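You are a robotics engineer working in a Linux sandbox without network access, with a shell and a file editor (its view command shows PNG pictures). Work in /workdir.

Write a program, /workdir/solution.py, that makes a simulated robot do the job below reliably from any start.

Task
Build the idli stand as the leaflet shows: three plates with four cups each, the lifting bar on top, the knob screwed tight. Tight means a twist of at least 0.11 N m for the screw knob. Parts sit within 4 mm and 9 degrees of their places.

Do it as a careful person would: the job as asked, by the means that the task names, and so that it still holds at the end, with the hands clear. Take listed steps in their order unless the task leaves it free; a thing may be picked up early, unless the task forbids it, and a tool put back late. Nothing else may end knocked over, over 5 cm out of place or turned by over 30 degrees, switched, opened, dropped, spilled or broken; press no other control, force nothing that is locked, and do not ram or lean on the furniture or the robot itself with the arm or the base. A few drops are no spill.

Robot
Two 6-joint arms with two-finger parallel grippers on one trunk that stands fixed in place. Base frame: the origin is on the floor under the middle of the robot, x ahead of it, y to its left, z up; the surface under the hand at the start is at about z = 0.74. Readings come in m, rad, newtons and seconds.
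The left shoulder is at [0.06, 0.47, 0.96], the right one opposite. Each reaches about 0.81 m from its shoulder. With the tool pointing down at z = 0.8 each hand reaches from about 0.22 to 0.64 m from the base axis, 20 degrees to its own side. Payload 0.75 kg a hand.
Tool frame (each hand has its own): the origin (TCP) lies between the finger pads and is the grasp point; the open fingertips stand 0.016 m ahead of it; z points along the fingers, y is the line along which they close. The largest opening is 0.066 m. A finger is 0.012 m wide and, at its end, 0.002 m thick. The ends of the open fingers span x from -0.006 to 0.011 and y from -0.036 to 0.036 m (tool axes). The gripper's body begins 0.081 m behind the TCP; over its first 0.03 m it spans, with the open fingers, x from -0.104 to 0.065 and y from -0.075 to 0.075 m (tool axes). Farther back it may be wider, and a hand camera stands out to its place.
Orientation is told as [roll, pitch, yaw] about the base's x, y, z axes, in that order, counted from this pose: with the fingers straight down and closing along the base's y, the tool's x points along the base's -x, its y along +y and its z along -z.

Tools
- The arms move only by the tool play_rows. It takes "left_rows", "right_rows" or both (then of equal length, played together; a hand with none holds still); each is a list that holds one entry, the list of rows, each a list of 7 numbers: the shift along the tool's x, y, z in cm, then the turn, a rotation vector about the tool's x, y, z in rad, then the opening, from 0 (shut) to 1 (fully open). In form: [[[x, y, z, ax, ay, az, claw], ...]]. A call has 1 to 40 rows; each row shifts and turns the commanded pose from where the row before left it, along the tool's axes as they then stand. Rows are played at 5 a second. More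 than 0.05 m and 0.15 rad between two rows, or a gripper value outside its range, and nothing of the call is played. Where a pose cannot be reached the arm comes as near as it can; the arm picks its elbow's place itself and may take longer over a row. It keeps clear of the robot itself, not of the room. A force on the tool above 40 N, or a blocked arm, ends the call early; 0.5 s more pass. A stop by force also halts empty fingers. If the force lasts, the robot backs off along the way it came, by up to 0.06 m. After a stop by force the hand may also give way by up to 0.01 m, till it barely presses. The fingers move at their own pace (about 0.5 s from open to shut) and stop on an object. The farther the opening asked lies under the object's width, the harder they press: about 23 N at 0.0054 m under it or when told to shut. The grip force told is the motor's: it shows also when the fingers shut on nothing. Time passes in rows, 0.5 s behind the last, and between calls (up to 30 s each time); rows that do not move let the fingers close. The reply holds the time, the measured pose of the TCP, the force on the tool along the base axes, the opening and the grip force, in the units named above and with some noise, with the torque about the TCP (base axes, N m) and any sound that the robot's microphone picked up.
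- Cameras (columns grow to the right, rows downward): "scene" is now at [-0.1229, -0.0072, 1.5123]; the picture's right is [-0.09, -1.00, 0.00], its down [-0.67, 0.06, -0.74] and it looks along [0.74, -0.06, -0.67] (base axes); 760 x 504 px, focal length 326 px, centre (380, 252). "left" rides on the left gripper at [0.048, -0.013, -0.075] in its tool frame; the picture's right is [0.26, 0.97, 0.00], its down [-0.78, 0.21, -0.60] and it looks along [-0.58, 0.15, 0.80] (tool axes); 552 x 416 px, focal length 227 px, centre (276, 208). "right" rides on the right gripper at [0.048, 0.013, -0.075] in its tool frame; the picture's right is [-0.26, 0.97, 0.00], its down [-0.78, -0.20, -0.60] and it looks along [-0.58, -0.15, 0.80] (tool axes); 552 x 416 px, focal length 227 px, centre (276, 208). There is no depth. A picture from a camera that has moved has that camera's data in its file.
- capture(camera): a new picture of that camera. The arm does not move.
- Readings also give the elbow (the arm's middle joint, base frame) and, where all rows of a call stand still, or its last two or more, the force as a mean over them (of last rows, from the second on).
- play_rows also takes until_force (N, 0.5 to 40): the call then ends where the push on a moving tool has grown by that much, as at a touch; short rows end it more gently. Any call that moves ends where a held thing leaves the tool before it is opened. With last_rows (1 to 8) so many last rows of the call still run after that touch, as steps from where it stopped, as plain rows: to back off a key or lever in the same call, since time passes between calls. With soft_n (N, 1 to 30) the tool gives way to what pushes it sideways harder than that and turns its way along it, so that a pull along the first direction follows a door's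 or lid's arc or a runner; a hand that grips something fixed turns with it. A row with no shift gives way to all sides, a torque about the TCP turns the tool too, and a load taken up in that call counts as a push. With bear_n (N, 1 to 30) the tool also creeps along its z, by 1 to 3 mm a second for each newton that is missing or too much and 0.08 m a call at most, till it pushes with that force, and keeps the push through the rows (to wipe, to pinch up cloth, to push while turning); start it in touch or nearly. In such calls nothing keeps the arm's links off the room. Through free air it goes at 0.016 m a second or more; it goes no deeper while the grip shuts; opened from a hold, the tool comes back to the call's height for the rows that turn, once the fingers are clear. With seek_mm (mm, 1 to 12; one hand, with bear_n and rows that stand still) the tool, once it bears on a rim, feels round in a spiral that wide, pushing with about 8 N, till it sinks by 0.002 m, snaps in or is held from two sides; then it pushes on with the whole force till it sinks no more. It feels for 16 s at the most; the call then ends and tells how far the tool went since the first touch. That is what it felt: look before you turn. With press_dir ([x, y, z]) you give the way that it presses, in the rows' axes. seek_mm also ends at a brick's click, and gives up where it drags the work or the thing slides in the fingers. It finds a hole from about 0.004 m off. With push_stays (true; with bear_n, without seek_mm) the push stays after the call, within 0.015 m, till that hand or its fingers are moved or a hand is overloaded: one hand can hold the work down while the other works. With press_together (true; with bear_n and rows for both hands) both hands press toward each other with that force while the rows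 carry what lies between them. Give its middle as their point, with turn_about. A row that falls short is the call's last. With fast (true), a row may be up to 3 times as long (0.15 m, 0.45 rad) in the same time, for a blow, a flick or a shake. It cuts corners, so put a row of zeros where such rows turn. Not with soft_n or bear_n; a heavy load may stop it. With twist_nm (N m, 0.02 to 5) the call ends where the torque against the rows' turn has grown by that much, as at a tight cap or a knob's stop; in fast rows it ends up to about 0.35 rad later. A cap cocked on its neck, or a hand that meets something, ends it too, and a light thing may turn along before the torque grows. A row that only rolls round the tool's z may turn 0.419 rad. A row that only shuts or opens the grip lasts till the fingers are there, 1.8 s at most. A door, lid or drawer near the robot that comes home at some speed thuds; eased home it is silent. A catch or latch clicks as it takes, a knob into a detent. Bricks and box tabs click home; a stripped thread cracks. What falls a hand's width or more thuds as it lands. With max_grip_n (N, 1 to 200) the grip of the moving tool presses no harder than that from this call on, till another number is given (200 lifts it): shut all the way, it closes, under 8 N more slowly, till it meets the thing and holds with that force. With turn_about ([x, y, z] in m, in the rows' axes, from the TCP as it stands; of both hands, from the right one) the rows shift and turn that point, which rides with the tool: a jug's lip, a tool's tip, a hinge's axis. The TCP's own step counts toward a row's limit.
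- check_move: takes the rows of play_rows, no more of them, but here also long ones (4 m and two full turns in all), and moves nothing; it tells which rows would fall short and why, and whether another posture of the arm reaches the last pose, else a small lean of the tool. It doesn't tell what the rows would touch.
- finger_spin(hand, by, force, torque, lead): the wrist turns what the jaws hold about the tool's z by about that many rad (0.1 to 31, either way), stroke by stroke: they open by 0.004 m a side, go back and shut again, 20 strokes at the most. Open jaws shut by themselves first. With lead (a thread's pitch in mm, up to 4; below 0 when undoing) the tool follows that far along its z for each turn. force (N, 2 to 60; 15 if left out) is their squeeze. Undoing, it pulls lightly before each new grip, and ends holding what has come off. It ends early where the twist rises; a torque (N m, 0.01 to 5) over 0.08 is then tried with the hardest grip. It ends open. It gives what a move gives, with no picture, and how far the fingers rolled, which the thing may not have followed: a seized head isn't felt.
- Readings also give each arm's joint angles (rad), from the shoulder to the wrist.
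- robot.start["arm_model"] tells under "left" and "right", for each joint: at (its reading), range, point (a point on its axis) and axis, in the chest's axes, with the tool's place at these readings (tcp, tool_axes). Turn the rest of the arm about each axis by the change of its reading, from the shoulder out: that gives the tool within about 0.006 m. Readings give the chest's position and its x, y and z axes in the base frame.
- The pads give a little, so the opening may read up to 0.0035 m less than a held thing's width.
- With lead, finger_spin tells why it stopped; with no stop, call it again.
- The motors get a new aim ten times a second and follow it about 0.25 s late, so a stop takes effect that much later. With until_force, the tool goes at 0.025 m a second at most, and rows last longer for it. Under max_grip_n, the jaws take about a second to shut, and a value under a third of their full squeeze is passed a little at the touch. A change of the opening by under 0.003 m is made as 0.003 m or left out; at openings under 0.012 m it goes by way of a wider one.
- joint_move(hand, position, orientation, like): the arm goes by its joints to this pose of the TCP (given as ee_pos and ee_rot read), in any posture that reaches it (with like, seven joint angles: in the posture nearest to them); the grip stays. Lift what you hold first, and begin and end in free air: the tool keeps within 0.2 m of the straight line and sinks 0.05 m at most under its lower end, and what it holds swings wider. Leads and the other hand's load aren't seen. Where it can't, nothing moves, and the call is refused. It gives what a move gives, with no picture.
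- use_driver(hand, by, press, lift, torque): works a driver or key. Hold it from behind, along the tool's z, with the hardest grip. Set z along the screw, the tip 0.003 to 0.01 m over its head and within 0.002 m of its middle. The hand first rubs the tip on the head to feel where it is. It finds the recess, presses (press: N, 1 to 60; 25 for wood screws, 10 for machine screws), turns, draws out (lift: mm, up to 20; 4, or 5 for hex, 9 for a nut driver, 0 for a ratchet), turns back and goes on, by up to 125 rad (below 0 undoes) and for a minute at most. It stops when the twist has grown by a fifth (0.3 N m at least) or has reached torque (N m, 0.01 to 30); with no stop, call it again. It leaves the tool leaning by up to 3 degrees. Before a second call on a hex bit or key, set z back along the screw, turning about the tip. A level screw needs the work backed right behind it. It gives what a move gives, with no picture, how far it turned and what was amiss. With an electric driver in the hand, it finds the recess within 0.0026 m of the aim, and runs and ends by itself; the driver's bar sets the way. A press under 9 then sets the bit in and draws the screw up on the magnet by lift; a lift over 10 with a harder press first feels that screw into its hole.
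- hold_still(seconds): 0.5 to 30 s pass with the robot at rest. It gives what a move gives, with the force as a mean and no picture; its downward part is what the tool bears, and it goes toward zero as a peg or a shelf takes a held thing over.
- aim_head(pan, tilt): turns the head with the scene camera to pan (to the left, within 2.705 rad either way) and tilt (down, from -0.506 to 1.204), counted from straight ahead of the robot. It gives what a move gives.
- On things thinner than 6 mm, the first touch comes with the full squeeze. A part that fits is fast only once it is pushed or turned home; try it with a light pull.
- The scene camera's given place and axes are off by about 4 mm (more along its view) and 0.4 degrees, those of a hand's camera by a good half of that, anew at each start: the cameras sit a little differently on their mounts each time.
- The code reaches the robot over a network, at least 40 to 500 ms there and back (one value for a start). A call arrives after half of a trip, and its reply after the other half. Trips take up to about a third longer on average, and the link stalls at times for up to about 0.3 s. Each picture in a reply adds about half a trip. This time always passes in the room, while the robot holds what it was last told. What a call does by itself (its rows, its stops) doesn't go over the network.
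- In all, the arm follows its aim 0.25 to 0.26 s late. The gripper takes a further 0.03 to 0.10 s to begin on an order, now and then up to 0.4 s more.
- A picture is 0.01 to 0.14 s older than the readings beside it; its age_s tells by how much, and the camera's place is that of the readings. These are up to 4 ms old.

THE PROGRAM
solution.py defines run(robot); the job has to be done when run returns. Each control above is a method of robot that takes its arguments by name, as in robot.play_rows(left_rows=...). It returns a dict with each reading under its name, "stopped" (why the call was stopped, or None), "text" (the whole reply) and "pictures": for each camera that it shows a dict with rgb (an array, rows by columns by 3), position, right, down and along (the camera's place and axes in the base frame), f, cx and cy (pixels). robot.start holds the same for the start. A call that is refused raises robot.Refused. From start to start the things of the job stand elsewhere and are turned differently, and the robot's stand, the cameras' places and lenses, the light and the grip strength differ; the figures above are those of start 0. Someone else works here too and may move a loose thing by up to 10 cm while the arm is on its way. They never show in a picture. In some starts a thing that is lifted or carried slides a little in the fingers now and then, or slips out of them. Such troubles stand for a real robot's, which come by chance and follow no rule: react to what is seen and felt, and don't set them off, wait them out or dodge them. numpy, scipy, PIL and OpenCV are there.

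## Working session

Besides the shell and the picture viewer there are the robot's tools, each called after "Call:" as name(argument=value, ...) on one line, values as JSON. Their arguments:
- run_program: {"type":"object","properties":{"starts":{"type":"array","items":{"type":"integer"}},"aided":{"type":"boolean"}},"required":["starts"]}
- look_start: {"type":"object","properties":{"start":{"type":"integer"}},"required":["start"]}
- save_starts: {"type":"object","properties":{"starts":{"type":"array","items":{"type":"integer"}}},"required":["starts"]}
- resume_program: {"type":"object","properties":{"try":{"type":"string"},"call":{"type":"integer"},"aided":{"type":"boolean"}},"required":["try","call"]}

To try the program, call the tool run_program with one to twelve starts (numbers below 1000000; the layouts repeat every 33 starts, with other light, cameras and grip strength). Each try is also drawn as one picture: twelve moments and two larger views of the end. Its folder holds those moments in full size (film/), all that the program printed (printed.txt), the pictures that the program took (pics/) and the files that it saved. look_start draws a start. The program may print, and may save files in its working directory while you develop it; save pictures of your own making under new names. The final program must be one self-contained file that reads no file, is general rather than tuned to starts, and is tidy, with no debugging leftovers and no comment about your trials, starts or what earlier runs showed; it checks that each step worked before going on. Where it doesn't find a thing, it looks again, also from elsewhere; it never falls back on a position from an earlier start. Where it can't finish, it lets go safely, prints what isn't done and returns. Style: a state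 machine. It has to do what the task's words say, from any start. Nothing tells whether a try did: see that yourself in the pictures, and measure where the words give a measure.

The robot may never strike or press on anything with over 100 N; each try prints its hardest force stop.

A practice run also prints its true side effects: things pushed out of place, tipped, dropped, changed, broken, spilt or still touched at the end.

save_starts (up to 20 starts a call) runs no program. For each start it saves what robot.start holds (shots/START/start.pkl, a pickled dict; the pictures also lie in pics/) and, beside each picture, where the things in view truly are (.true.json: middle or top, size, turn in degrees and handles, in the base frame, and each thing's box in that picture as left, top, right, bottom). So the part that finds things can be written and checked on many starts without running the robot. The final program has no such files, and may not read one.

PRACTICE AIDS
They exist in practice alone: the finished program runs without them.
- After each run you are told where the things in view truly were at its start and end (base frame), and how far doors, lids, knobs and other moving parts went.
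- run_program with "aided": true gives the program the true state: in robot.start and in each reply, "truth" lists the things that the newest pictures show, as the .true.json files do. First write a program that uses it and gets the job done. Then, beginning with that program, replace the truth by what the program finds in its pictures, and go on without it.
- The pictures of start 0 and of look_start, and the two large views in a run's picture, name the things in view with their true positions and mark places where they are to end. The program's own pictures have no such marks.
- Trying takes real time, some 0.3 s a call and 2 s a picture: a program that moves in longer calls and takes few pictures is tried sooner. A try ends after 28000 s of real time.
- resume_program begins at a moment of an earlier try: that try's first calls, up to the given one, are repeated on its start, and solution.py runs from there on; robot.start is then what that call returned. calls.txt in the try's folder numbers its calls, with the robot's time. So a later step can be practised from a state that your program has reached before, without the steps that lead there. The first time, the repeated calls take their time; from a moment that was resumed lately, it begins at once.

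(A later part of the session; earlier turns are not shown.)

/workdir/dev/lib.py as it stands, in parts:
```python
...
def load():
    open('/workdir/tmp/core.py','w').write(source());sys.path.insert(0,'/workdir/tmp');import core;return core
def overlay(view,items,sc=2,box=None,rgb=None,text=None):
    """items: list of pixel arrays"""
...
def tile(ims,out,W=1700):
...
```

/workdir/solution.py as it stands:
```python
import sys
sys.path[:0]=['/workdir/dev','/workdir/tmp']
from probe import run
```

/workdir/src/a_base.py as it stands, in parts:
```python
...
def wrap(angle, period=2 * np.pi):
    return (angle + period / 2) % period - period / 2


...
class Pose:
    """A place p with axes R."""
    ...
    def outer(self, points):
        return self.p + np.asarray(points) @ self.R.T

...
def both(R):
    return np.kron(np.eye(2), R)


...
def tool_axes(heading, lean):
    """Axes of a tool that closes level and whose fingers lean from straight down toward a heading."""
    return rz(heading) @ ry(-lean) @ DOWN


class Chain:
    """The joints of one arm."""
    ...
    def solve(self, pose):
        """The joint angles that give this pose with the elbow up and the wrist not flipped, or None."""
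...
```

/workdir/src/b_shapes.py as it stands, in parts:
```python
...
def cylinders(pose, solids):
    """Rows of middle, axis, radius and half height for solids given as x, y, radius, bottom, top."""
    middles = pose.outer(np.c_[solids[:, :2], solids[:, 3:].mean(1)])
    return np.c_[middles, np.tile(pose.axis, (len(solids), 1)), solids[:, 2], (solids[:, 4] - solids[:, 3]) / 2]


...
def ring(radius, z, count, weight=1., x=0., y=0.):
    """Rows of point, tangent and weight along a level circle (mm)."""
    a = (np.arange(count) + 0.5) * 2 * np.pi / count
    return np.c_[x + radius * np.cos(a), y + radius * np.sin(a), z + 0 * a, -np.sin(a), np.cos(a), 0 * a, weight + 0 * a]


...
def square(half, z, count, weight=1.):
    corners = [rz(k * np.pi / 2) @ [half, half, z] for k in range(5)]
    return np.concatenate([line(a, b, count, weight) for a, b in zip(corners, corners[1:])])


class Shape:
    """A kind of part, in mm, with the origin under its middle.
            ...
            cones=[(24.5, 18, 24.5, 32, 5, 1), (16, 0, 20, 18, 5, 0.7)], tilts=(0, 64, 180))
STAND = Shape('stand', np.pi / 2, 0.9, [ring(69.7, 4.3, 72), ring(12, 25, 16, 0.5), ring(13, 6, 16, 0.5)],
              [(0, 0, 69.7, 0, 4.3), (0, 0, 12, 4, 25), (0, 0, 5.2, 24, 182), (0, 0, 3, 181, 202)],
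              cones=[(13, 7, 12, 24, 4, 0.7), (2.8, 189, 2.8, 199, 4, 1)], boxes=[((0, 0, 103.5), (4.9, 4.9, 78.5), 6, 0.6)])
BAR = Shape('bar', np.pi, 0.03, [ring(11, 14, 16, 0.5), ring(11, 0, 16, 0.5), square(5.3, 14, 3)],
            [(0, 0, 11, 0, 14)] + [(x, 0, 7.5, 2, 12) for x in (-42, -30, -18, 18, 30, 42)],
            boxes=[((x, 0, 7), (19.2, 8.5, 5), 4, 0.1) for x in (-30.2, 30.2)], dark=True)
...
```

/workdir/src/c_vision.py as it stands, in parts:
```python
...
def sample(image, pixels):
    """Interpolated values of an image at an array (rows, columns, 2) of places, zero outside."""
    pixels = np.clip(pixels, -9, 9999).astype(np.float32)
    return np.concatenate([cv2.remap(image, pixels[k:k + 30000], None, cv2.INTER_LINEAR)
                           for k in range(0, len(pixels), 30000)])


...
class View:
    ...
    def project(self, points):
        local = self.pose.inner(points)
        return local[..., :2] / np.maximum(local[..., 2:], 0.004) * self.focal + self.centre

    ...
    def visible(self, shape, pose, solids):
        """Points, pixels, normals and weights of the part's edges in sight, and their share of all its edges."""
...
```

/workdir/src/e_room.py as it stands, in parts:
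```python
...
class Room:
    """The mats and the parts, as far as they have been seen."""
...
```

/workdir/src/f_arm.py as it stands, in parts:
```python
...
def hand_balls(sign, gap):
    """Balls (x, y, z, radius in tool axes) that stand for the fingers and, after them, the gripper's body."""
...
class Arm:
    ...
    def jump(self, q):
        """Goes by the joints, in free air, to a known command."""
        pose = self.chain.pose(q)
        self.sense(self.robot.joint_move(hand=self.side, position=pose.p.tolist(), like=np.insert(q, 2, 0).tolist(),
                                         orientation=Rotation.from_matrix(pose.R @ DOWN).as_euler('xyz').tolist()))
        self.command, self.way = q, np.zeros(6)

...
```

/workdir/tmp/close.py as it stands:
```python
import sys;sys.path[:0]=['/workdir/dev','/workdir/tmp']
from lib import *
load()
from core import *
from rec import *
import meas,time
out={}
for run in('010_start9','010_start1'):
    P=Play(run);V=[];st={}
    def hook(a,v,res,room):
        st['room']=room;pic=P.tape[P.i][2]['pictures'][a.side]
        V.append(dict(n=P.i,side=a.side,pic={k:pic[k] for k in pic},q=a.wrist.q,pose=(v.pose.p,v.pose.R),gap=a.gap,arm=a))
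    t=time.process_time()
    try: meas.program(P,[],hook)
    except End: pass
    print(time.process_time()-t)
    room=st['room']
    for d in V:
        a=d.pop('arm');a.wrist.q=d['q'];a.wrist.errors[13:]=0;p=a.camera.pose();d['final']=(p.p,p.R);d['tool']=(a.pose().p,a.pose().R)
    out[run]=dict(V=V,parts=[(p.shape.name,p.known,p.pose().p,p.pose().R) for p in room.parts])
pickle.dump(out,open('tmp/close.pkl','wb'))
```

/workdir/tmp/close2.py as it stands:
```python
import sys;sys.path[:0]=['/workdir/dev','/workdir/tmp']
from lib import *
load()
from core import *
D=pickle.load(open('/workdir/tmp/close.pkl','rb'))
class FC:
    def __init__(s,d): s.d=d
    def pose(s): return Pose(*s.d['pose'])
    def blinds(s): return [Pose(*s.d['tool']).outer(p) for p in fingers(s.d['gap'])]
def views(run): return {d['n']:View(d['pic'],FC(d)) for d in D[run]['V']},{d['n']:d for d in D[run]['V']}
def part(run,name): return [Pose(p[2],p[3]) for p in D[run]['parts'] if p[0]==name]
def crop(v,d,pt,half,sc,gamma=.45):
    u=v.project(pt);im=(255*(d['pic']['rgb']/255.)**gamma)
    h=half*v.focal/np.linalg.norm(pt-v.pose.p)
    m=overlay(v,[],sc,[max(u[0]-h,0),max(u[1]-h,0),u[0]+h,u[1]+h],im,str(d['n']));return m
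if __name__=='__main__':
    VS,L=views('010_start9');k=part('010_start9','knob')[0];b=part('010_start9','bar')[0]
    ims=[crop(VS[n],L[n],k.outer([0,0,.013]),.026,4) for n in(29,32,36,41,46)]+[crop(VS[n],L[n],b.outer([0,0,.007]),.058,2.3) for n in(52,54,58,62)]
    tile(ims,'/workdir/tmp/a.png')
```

View /workdir/tmp/a.png

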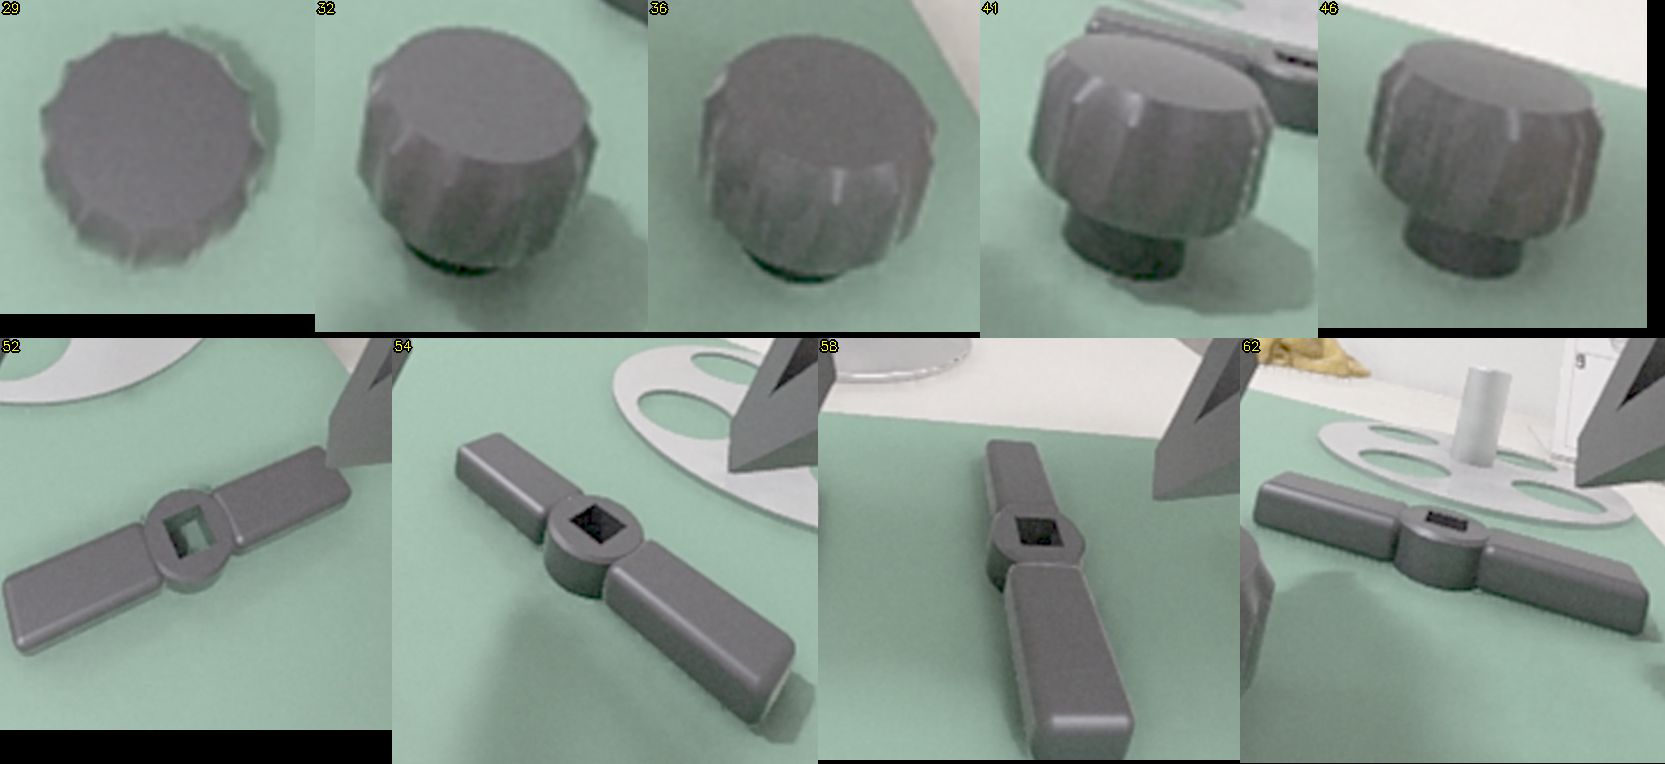

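```bash
cd /workdir; cat > tmp/close3.py <<'E'
from close2 import *
VS,L=views('010_start9')
def fitdims(build,x0,vs,pose0,steps,rounds=20):
    rng=np.random.default_rng(0);x=np.r_[0,0,0,x0];C=np.diag(np.r_[1,1,2,steps]**2.)
    def score(x):
        sh=build(*x[3:]);pose=Pose(pose0.p+[x[0]*MM,x[1]*MM,0],rz(x[2]*DEG)@pose0.R);s=0
        for i,so in vs:
            v=VS[i];P,u,n,w,_=v.visible(sh,pose,so);g=np.linalg.norm(sample(v.image,(u+.7*n)[None])-sample(v.image,(u-.7*n)[None]),axis=2)[0];s+=(np.sqrt(g)*w).sum()/w.sum()
        return s
    for it in range(rounds):
        X=rng.multivariate_normal(x,C,120);sc=np.array([score(y) for y in X]);B=X[np.argsort(-sc)[:14]];C=.5*C+.5*(B-x).T@(B-x)/14;x=B.mean(0)
    print(np.round(x,1),score(x));return build(*x[3:]),Pose(pose0.p+[x[0]*MM,x[1]*MM,0],rz(x[2]*DEG)@pose0.R)
def knob(rt,zt,rh,z1,z0,rn): return Shape('knob',0,.02,[ring(rt,zt,28,.6),ring(rh,z0,28,.7),ring(rn,0,14,.5)],[(0,0,rh,z0,z1),(0,0,rt,z1-1,zt),(0,0,rn,0,z0+1)],cones=[(rh,z0,rh,z1,4,1),(rh,z1,rt,zt,2,1),(rn,0,rn,z0,3,1)])
def bar(rh,h,sq,end,hw,z0,z1): return Shape('bar',np.pi,.03,[ring(rh,h,16,.5),ring(rh,0,12,.5),square(sq,h,3)],[(0,0,rh,0,h)]+[(x,0,hw-1,z0+.5,z1-.5) for x in(-42,-30,-18,18,30,42)],boxes=[((s*(end+11)/2,0,(z0+z1)/2),((end-11)/2,hw,(z1-z0)/2),3,.1) for s in(1,-1)])
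N=np.zeros((0,8));k=part('010_start9','knob')[0];b=part('010_start9','bar')[0];print(k.p,b.p,k.tilt/DEG,b.tilt/DEG)
K,kp=fitdims(knob,[13.5,26,16,22,9,8],[(i,N) for i in(29,32,36,41,46)],Pose([*k.p[:2],MAT]),[1,1,1,2,2,1.5]);ks=cylinders(kp,K.solids)
B,bp=fitdims(bar,[11,13,5.3,50,8.5,1,12],[(i,ks) for i in(52,54,58,62)],Pose([*b.p[:2],MAT],rz(b.yaw)),[.7,1,.3,2,1,1,1])
g=lambda i:255*(L[i]['pic']['rgb']/255.)**.5
ims=[overlay(VS[i],[(VS[i].visible(K,kp,N)[1],(0,0,255))],4,'fit',g(i)) for i in(29,32,36,41,46)]+[overlay(VS[i],[(VS[i].visible(B,bp,N)[1],(0,0,255))],2.5,'fit',g(i)) for i in(52,54,58,62)]
tile(ims,'/workdir/tmp/a.png')
s=part('010_start9','stand')[0]
ims=[]
for n in(69,73,75,80,84,90,96):
    for z in(.015,.19):
        u=VS[n].project(s.outer([0,0,z]))
        if 0<u[0]<552 and 0<u[1]<416: ims.append(crop(VS[n],L[n],s.outer([0,0,z]),.028,3.5,1))
tile(ims,'/workdir/tmp/b.png')
E
cd tmp; python close3.py
```

```text
[0.373 0.18  0.749] [0.454 0.148 0.748] 2.2582764109982136 3.679386883251885
[ 0.3  1.4 -0.3 14.1 26.  16.2 21.7 11.1  8.5] 24.432896912499757
[-1.6  2.7 -2.3 11.9 13.   5.3 47.3  8.2  1.8 11.9] 22.509166630915715
```

View /workdir/tmp/a.png

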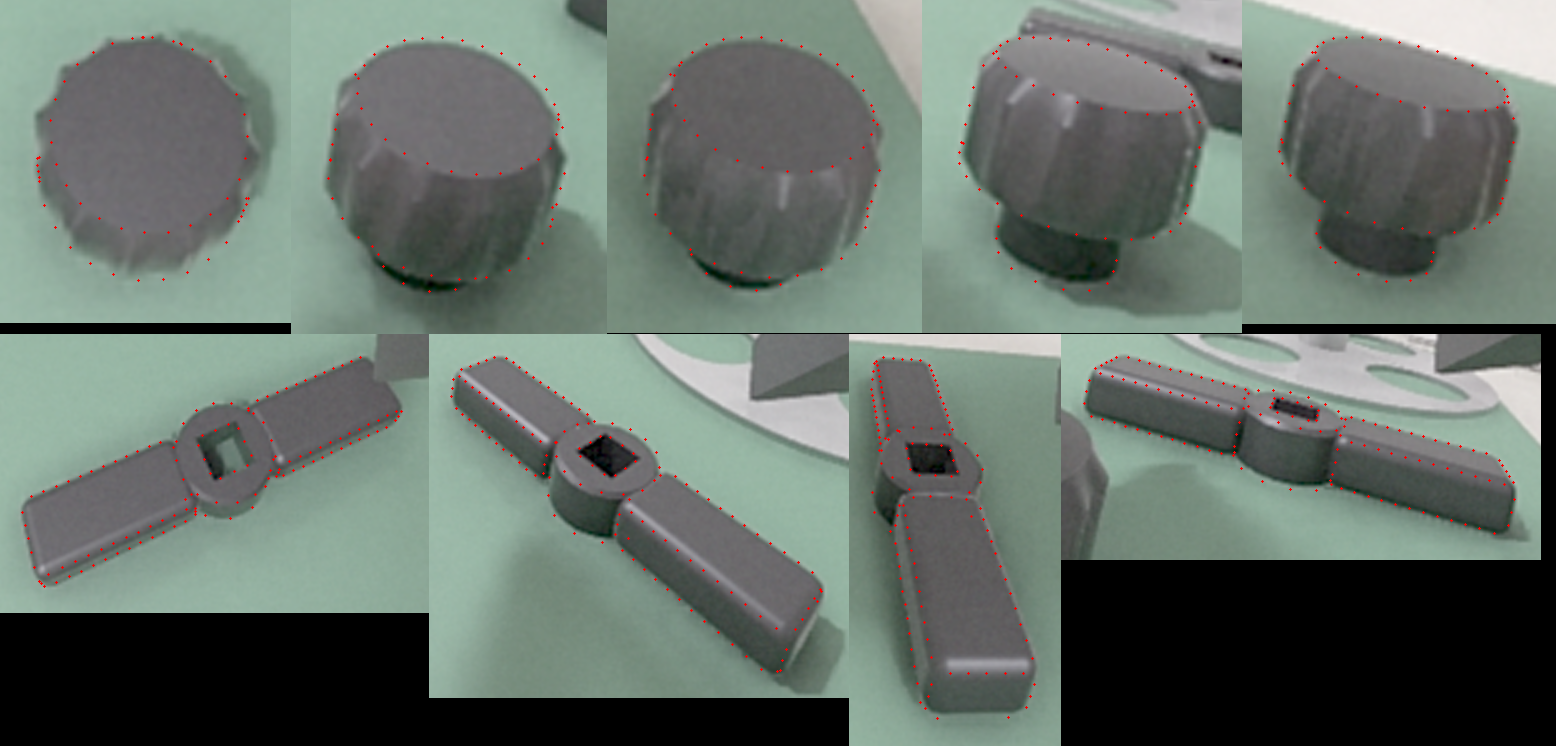

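View /workdir/tmp/b.png

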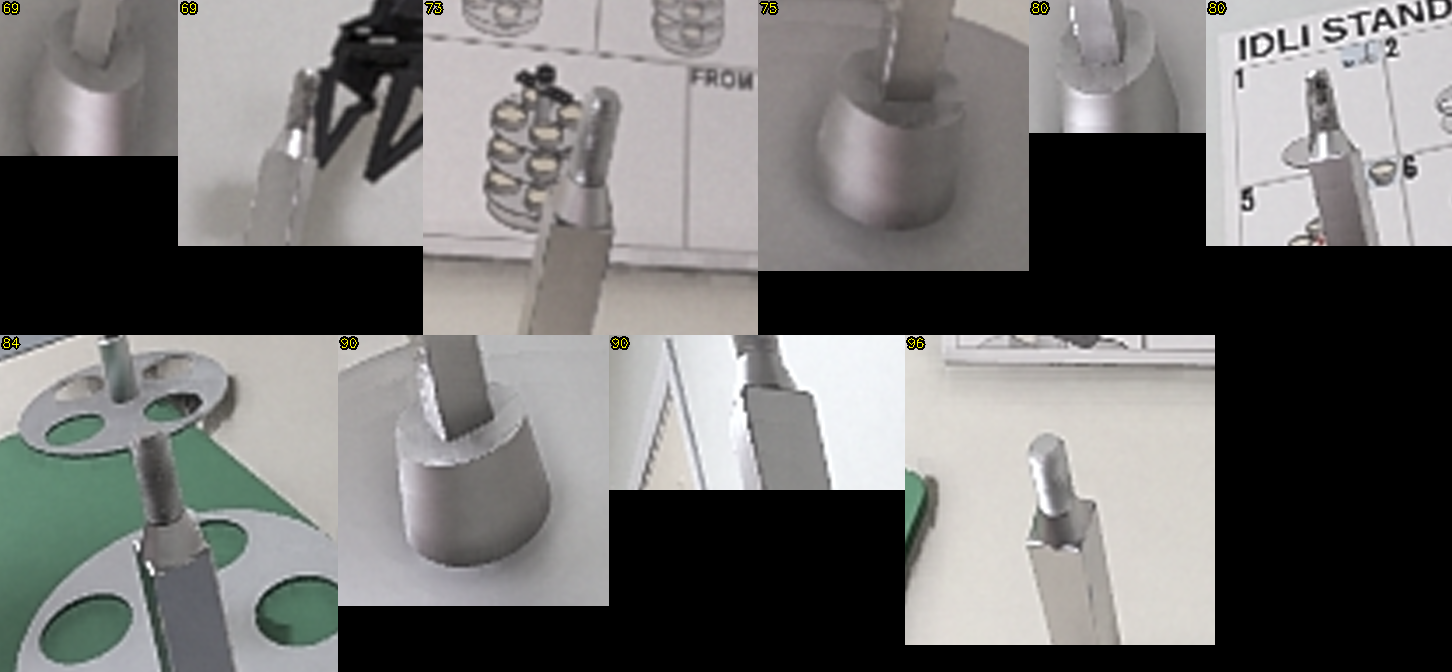

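```bash
cd /workdir; python - <<'E'
import re
s=open('src/b_shapes.py').read()
i=s.index("BAR = Shape(")
s=s[:i]+'''BAR = Shape('bar', np.pi, 0.03, [ring(11.7, 13, 16, 0.6), ring(11.7, 0, 16, 0.5), square(5.3, 13, 3, 1.5)],
            [(0, 0, 11.7, 0, 13)] + [(x, 0, 7.5, 2, 11.5) for x in (-41, -30, -18, 18, 30, 41)],
            boxes=[((x, 0, 6.8), (18, 8.1, 5), 4, 0.1) for x in (-29.4, 29.4)], dark=True)
KNOB = Shape('knob', 0, 0.02, [ring(14, 26, 28, 0.6), ring(16, 11, 28, 0.7), ring(8.3, 0, 14, 0.5)],
             [(0, 0, 16, 11, 22), (0, 0, 14, 21, 26), (0, 0, 8.3, 0, 12)],
             cones=[(16, 11, 16, 22, 4, 1), (16, 22, 14, 26, 2, 1), (8.3, 0, 8.3, 11, 3, 1)], tilts=(0, 90, 180), dark=True)
'''
open('src/b_shapes.py','w').write(s)
E
python tmp/close.py >/dev/null; cd tmp; python - <<'E'
s=open('close3.py').read()
s=s[:s.index("s=part('010_start9','stand')")]+'''
def stand(zb,zt,rc0,rc1,zc,hp,zp,rt,zk,ztop): return Shape('stand',np.pi/2,.9,[ring(69.7,zb,60),ring(rc1,zc,16,1),ring(rc0,zt,16,1),square(hp,zp,2),ring(rt,zk,8,.5),ring(rt-.5,ztop,8,.5)],[(0,0,70,0,zb),(0,0,rc1,zt,zc),(0,0,5.2,24,zp),(0,0,rt,179,ztop)],cones=[(rc0,zt,rc1,zc,6,1),(rt,zk,rt,ztop-1,5,1),(hp,zp,rt,zk,3,1)],boxes=[((0,0,(zp+zc)/2),(hp,hp,(zp-zc)/2),4,.6)])
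s=part('010_start9','stand')[0];print(s.p,s.yaw/DEG)
ns=(69,73,75,80,84,90,96)
St,sp=fitdims(stand,[4.3,5.5,14,12,25,5,181,3,187,202],[(i,N) for i in ns],s,[1,1,1,1,1,.3,2,.3,1.5,1],25)
tile([overlay(VS[i],[(VS[i].visible(St,sp,N)[1],(0,0,255))],2.2,'fit',L[i]['pic']['rgb']) for i in ns],'/workdir/tmp/b.png')
'''
open('close3.py','w').write(s)
E
python close3.py
```

```text
[0.373 0.18  0.749] [0.454 0.148 0.748] 2.2582764109982136 3.679386883251885
[ 0.3  1.4 -0.3 14.1 26.  16.2 21.7 11.1  8.5] 24.432896912499757
[-1.6  2.7 -2.3 11.9 13.   5.3 47.3  8.2  1.8 11.9] 22.509166630915715
[ 0.523 -0.044  0.74 ] -4.095747678018212
[ -0.5  -0.    0.2   4.6   6.6  14.   11.6  25.2   4.8 183.    2.9 187.9 201.8] 38.58753343394029Traceback (most recent call last):
  File "/workdir/tmp/close.py", line 14, in <module>
    try: meas.program(P,[],hook)
         ~~~~~~~~~~~~^^^^^^^^^^^
  File "/workdir/tmp/meas.py", line 33, in program
    for off,lean,d in((0,5,.15),(70,35,.14),(-70,35,.14),(40,55,.14),(-40,55,.14)): look(L,p.middle(),off,lean,d,True)
                                                                                    ~~~~^^^^^^^^^^^^^^^^^^^^^^^^^^^^^^
  File "/workdir/tmp/meas.py", line 18, in look
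    if settle: a.settle(g)
               ~~~~~~~~^^^
  File "/workdir/tmp/core.py", line 976, in settle
    self.move([goal], 0.004)
    ~~~~~~~~~^^^^^^^^^^^^^^^
  File "/workdir/tmp/core.py", line 963, in move
    raise Trouble(f'the {self.side} arm cannot reach')
core.Trouble: the left arm cannot reach
```

View /workdir/tmp/b.png

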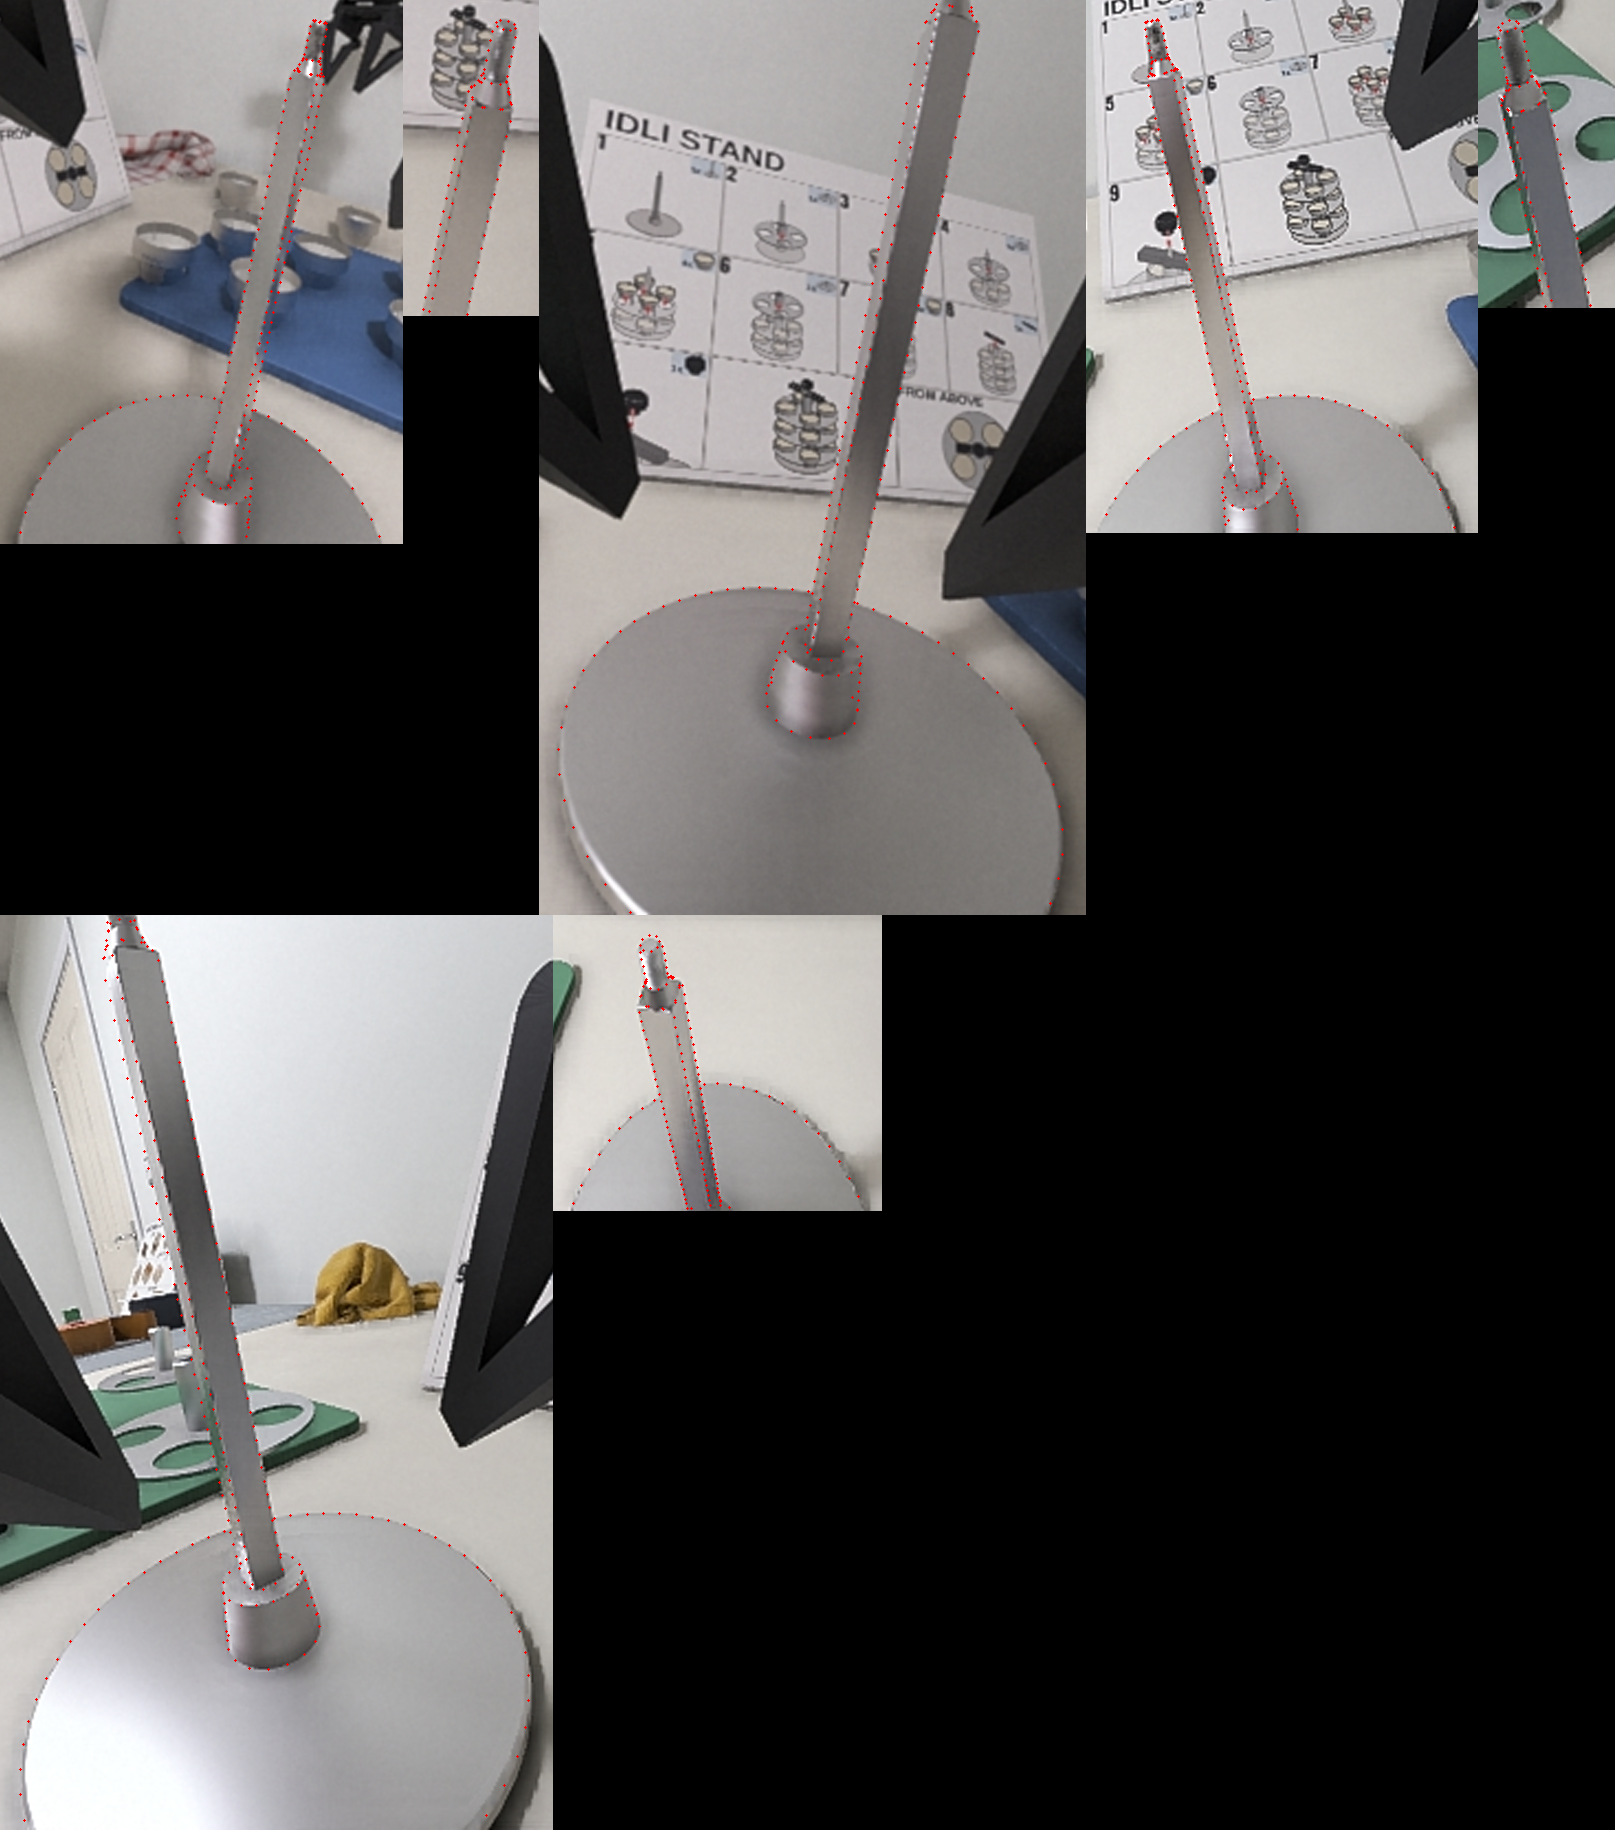

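```bash
cd /workdir; python - <<'E'
s=open('src/b_shapes.py').read()
i=s.index("STAND = Shape(");j=s.index("BAR = Shape(")
s=s[:i]+'''STAND = Shape('stand', np.pi / 2, 0., [ring(69.7, 4.6, 72), ring(11.7, 25, 16, 0.6), ring(14, 6.6, 16, 0.6), square(4.9, 183, 2, 0.7)],
              [(0, 0, 69.7, 0, 4.6), (0, 0, 12, 4, 25), (0, 0, 5.2, 24, 183), (0, 0, 3, 182, 202)],
              cones=[(14, 7, 11.7, 25, 4, 0.7), (2.9, 188, 2.9, 201, 4, 1), (4.9, 183, 2.9, 188, 2, 0.7)],
              boxes=[((0, 0, 104), (4.9, 4.9, 79), 6, 0.6)])
'''+s[j:]
open('src/b_shapes.py','w').write(s)
E
cat > tmp/probe.py <<'E'
import sys;sys.path[:0]=['/workdir/dev']
from lib import *
from core import *
def run(robot):
    room=Room();L,R=Arm(robot,'left',room),Arm(robot,'right',room)
    robot.play_rows(left_rows=[[[1,0,-3,0,0,0,1]]*3])
    for a in(L,R): a.jump(a.chain.solve(Pose([.27,-.45*a.chain.sign,1.08],tool_axes(0,0))))
    out=[]
    a=R;here=a.chain.pose(a.command)
    for p0,d,h,lean in [((.40,-.15,.77),(-1,0,0),h,l) for h,l in((0,55),(30,45),(90,45),(0,0),(60,20),(170,30))]+[((.40,-.15,.82),(-1,0,0),20,55),((.40,-.15,.86),(-1,0,0),20,55),((.15,-.15,1.0),(0,0,-1),90,0),((.15,-.15,1.0),(0,0,-1),60,45)]+[((.42,-.44,z),(-1,0,0),h,l) for z,h,l in((.77,0,0),(.77,0,20),(.77,60,35),(.77,-60,35),(.77,100,40),(.9,0,0),(1.0,0,0),(.9,60,35))]:
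        g=Pose(p0,tool_axes(h*DEG,lean*DEG));tw=both(here.R.T)@(g-here)
        rows=[[*(100*tw[:3]).tolist(),*tw[3:].tolist(),1.]]+[[*(.7*g.R.T@np.array(d)).tolist(),0,0,0,1.]]*39
        try: t=robot.check_move(right_rows=[rows])['text']
        except robot.Refused as e: t=str(e)
        out.append((p0,d,h,lean,t));print(p0,h,lean,t[:170].replace('\n','|'))
    pickle.dump(out,open('probe.pkl','wb'))
E
python -c "
import sys;sys.path[:0]=['dev']
import lib;lib.load()"; printf "import sys\nsys.path[:0]=['/workdir/dev','/workdir/tmp']\nfrom probe import run\n" > solution.py
python - <<'E'
import json,glob,numpy as np
for k in range(32):
    f=glob.glob(f'/workdir/shots/{k}/pics/*scene.true.json')[0];t=json.load(open(f))
    if k==0: print(str(t)[:300])
    L=t if isinstance(t,list) else t.get('things',t)
    s=[x for x in L if 'stand' in x['name']]
    print(k,[(np.round(x['middle'][:2],2).tolist(),round(x.get('turn',x.get('turn_deg',0)))) for x in s],end='; ')
E
```

```text
{'time_s': 0.0, 'things': [{'name': 'idli stand', 'centre': [0.528, -0.048, 0.841], 'size': [0.14, 0.14, 0.202], 'yaw': 83.0, 'tilt': 0, 'foot_top_z': [0.74, 0.942], 'box': [351, 247, 396, 314]}, {'name': 'idli plate', 'centre': [0.651, 0.338, 0.774], 'size': [0.152, 0.152, 0.05], 'yaw': -86.0, 'tilTraceback (most recent call last):
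  File "<stdin>", line 7, in <module>
KeyError: 'middle'
```

Call:
run_program(starts=[3], aided=true)

```text
start 3: the program ran to its end; ended at 15 s after 21 calls; force stops 0; side effects: none; picture: runs/011_start3/film.png
truly, at the start (base frame, m): idli stand middle [0.461, 0.012, 0.841], turned -14.0 degrees; idli plate middle [0.566, 0.428, 0.774], turned 99.0 degrees; idli cup middle [0.317, -0.148, 0.765], turned -90.0 degrees; idli cup middle [0.289, -0.24, 0.765], turned 96.0 degrees; idli cup middle [0.294, -0.338, 0.765], turned 1.0 degrees; idli cup middle [0.426, -0.397, 0.756], turned 105.0 degrees; idli plate middle [0.523, 0.204, 0.774], turned -79.0 degrees; idli cup middle [0.397, -0.23, 0.765], turned -90.0 degrees; idli cup middle [0.397, -0.312, 0.765], turned -90.0 degrees; idli cup middle [0.499, -0.151, 0.765], turned -23.0 degrees; idli cup middle [0.498, -0.229, 0.765], turned 73.0 degrees; idli plate middle [0.351, 0.376, 0.774], turned -68.0 degrees; idli cup middle [0.507, -0.389, 0.756], turned 23.0 degrees; idli cup middle [0.589, -0.045, 0.756], turned -8.0 degrees; idli cup middle [0.586, -0.212, 0.765], turned -55.0 degrees; idli cup middle [0.598, -0.373, 0.756], turned -68.0 degrees
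truly, at the end (base frame, m): idli stand middle [0.461, 0.012, 0.841], turned -14.0 degrees; idli plate middle [0.566, 0.428, 0.774], turned 99.0 degrees; idli cup middle [0.317, -0.148, 0.765], turned -90.0 degrees; idli cup middle [0.289, -0.24, 0.765], turned 96.0 degrees; idli cup middle [0.294, -0.338, 0.765], turned 1.0 degrees; idli cup middle [0.426, -0.397, 0.756], turned 105.0 degrees; idli plate middle [0.523, 0.204, 0.774], turned -79.0 degrees; idli cup middle [0.397, -0.23, 0.765], turned -90.0 degrees; idli cup middle [0.397, -0.312, 0.765], turned -90.0 degrees; idli cup middle [0.499, -0.151, 0.765], turned -23.0 degrees; idli cup middle [0.498, -0.229, 0.765], turned 73.0 degrees; idli plate middle [0.351, 0.376, 0.774], turned -68.0 degrees; idli cup middle [0.507, -0.389, 0.756], turned 23.0 degrees; idli cup middle [0.589, -0.045, 0.756], turned -8.0 degrees; idli cup middle [0.586, -0.212, 0.765], turned -55.0 degrees; idli cup middle [0.598, -0.373, 0.756], turned -68.0 degrees
ody; short by 0.009 m and 0.0 rad; no clear posture r
(0.4, -0.15, 0.77) 60 20 right hand would fall short: row 22, 23, 24, 25, 26, 27, 28, 29, 30, 31, 32, 33, 34, 35, 36, 37, 38, 39, 40 (row 22: the arm would meet the robot's body; short by 0.01 m 
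(0.4, -0.15, 0.77) 170 30 right hand would fall short: row 32, 33, 34, 35, 36, 37, 38, 39, 40 (row 32: the arm would meet the robot's body; short by 0.01 m and 0.0 rad; no clear posture reaches th
(0.4, -0.15, 0.82) 20 55 right hand would fall short: row 19, 20, 21, 22, 23, 24, 25, 26, 27, 28, 29, 30, 31, 32, 33, 34, 35, 36, 37, 38, 39, 40 (row 19: the arm would meet the robot's body; shor
(0.4, -0.15, 0.86) 20 55 every row is in reach
(0.15, -0.15, 1.0) 90 0 right hand would fall short: row 23, 24, 25, 26, 27, 28, 29, 30, 31, 32, 33, 34, 35, 36, 37, 38, 39, 40 (row 23: the arm would meet the robot's body; short by 0.007 m and
(0.15, -0.15, 1.0) 60 45 right hand would fall short: row 23, 24, 25, 26, 27, 28, 29, 30, 31, 32, 33, 34, 35, 36, 37, 38, 39, 40 (row 23: the arm would meet the robot's body; short by 0.008 m and
(0.42, -0.44, 0.77) 0 0 right hand would fall short: row 29, 30, 31, 32, 33, 34, 35, 36, 37, 38, 39, 40 (row 29: the arm would meet the robot's body; short by 0.009 m and 0.0 rad; no clear postu
(0.42, -0.44, 0.77) 0 20 right hand would fall short: row 24, 25, 26, 27, 28, 29, 30, 31, 32, 33, 34, 35, 36, 37, 38, 39, 40 (row 24: the arm would meet the robot's body; short by 0.009 m and 0.0
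(0.42, -0.44, 0.77) 60 35 right hand would fall short: row 23, 24, 25, 26, 27, 28, 29, 30, 31, 32, 33, 34, 35, 36, 37, 38, 39, 40 (row 23: the arm would meet the robot's body; short by 0.01 m and 
(0.42, -0.44, 0.77) -60 35 right hand would fall short: row 23, 24, 25, 26, 27, 28, 29, 30, 31, 32, 33, 34, 35, 36, 37, 38, 39, 40 (row 23: the arm would meet the robot's body; short by 0.01 m and 
(0.42, -0.44, 0.77) 100 40 right hand would fall short: row 27, 28, 29, 30, 31, 32, 33, 34, 35, 36, 37, 38, 39, 40 (row 27: the arm would meet the robot's body; short by 0.008 m and 0.0 rad; no cle
(0.42, -0.44, 0.9) 0 0 right hand would fall short: row 37, 38, 39, 40 (row 37: the arm would meet the robot's body; short by 0.006 m and 0.0 rad; no clear posture reaches the last pose from he
(0.42, -0.44, 1.0) 0 0 every row is in reach
(0.42, -0.44, 0.9) 60 35 right hand would fall short: row 32, 33, 34, 35, 36, 37, 38, 39, 40 (row 32: the arm would meet the robot's body; short by 0.005 m and 0.0 rad; no clear posture reaches t
```

```bash
cd /workdir; cat > tmp/probe2.py <<'E'
import sys,re,json;sys.path[:0]=['/workdir/dev','/workdir/tmp']
from lib import *
from core import *
ch=Chain('right');B=hand_balls(1,.066)
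for p0,d,h,l,t in pickle.load(open('runs/011_start3/probe.pkl','rb')):
    m=re.search(r'row (\d+)',t)
    if not m: continue
    n=int(m.group(1));p=np.array(p0)+np.array(d)*.007*(n-1.5);g=Pose(p,tool_axes(h*DEG,l*DEG));P=g.outer(B[:,:3])
    dist=np.hypot(np.maximum(P[:,0]-.18,0),np.maximum(P[:,2]-.833,0))-B[:,3];k=dist.argmin()
    db=np.hypot(P[:,0]-.06,P[:,1]+.47)-B[:,3];kb=db.argmin()
    print(p,h,l,'platform %.0f'%(dist[k]*1e3),P[k],'base %.0f'%(db[kb]*1e3),P[kb],re.search(r'\(row \d+: ([^;]*)',t).group(1))
for k in range(32):
    f=glob.glob(f'/workdir/shots/{k}/pics/*scene.true.json')[0];t=json.load(open(f))['things']
    print(k,[(np.round(x['centre'][:2],2).tolist(),round(wrap(x['yaw'],90))) for x in t if 'stand' in x['name']],end='; ')
E
python tmp/probe2.py
```

```text
[ 0.334 -0.15   0.77 ] 0 55 platform 4 [ 0.202 -0.15   0.862] base 300 [ 0.17  -0.15   0.885] the arm would meet the robot's body
[ 0.285 -0.15   0.77 ] 30 45 platform -6 [ 0.189 -0.132  0.831] base 231 [ 0.162 -0.221  0.911] the arm would meet the robot's body
[ 0.25 -0.15  0.77] 90 45 platform -8 [ 0.187 -0.224  0.831] base 222 [ 0.25  -0.291  0.911] the arm would meet the robot's body
[ 0.201 -0.15   0.77 ] 0 0 platform 0 [ 0.18  -0.112  0.81 ] base 274 [ 0.192 -0.213  0.865] the arm would meet the robot's body
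[ 0.257 -0.15   0.77 ] 60 20 platform 4 [ 0.184 -0.158  0.81 ] base 269 [ 0.222 -0.209  0.958] the arm would meet the robot's body
[ 0.187 -0.15   0.77 ] 170 30 platform 0 [ 0.172 -0.181  0.757] base 280 [ 0.215 -0.219  0.857] the arm would meet the robot's body
[ 0.278 -0.15   0.82 ] 20 55 platform -14 [ 0.178 -0.172  0.824] base 234 [ 0.124 -0.206  0.935] the arm would meet the robot's body
[ 0.15 -0.15  0.85] 90 0 platform 1 [ 0.117 -0.148  0.834] base 262 [ 0.137 -0.205  0.934] the arm would meet the robot's body
[ 0.15 -0.15  0.85] 60 45 platform 0 [ 0.124 -0.128  0.833] base 160 [ 0.079 -0.272  0.991] the arm would meet the robot's body
[ 0.227 -0.44   0.77 ] 0 0 platform 8 [ 0.172 -0.427  0.855] base 106 [ 0.172 -0.427  0.855] the arm would meet the robot's body
[ 0.262 -0.44   0.77 ] 0 20 platform -12 [ 0.182 -0.427  0.831] base 99 [ 0.194 -0.44   0.958] the arm would meet the robot's body
[ 0.269 -0.44   0.77 ] 60 35 platform -5 [ 0.184 -0.462  0.843] base 109 [ 0.184 -0.462  0.843] the arm would meet the robot's body
[ 0.269 -0.44   0.77 ] -60 35 platform -5 [ 0.184 -0.418  0.843] base 119 [ 0.184 -0.418  0.843] the arm would meet the robot's body
[ 0.241 -0.44   0.77 ] 100 40 platform -3 [ 0.191 -0.518  0.837] base 118 [ 0.189 -0.504  0.849] the arm would meet the robot's body
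[ 0.171 -0.44   0.9  ] 0 0 platform 51 [ 0.173 -0.407  0.884] base 57 [ 0.116 -0.427  0.985] the arm would meet the robot's body
[ 0.206 -0.44   0.9  ] 60 35 platform 50 [ 0.179 -0.421  0.883] base 47 [ 0.121 -0.462  0.973] the arm would meet the robot's body
0 [([0.53, -0.05], -7)]; 1 [([0.47, 0.0], -12)]; 2 [([0.45, -0.04], 6)]; 3 [([0.46, 0.01], -14)]; 4 [([0.42, 0.01], -9)]; 5 [([0.48, -0.05], 21)]; 6 [([0.58, -0.04], 7)]; 7 [([0.41, -0.09], 9)]; 8 [([0.43, 0.01], -2)]; 9 [([0.52, -0.05], -4)]; 10 [([0.53, -0.03], 1)]; 11 [([0.41, 0.01], -13)]; 12 [([0.44, 0.01], 7)]; 13 [([0.46, -0.05], -5)]; 14 [([0.49, -0.04], -1)]; 15 [([0.5, 0.01], 2)]; 16 [([0.43, 0.02], -7)]; 17 [([0.43, 0.01], -15)]; 18 [([0.5, 0.01], 0)]; 19 [([0.47, 0.02], 5)]; 20 [([0.46, 0.01], 3)]; 21 [([0.43, -0.05], 27)]; 22 [([0.44, -0.05], 17)]; 23 [([0.48, -0.05], 6)]; 24 [([0.39, -0.0], 16)]; 25 [([0.46, 0.01], -5)]; 26 [([0.52, 0.02], 6)]; 27 [([0.57, 0.0], 2)]; 28 [([0.44, 0.03], 2)]; 29 [([0.43, -0.02], -2)]; 30 [([0.4, 0.0], -19)]; 31 [([0.46, -0.0], -7)]; 
```

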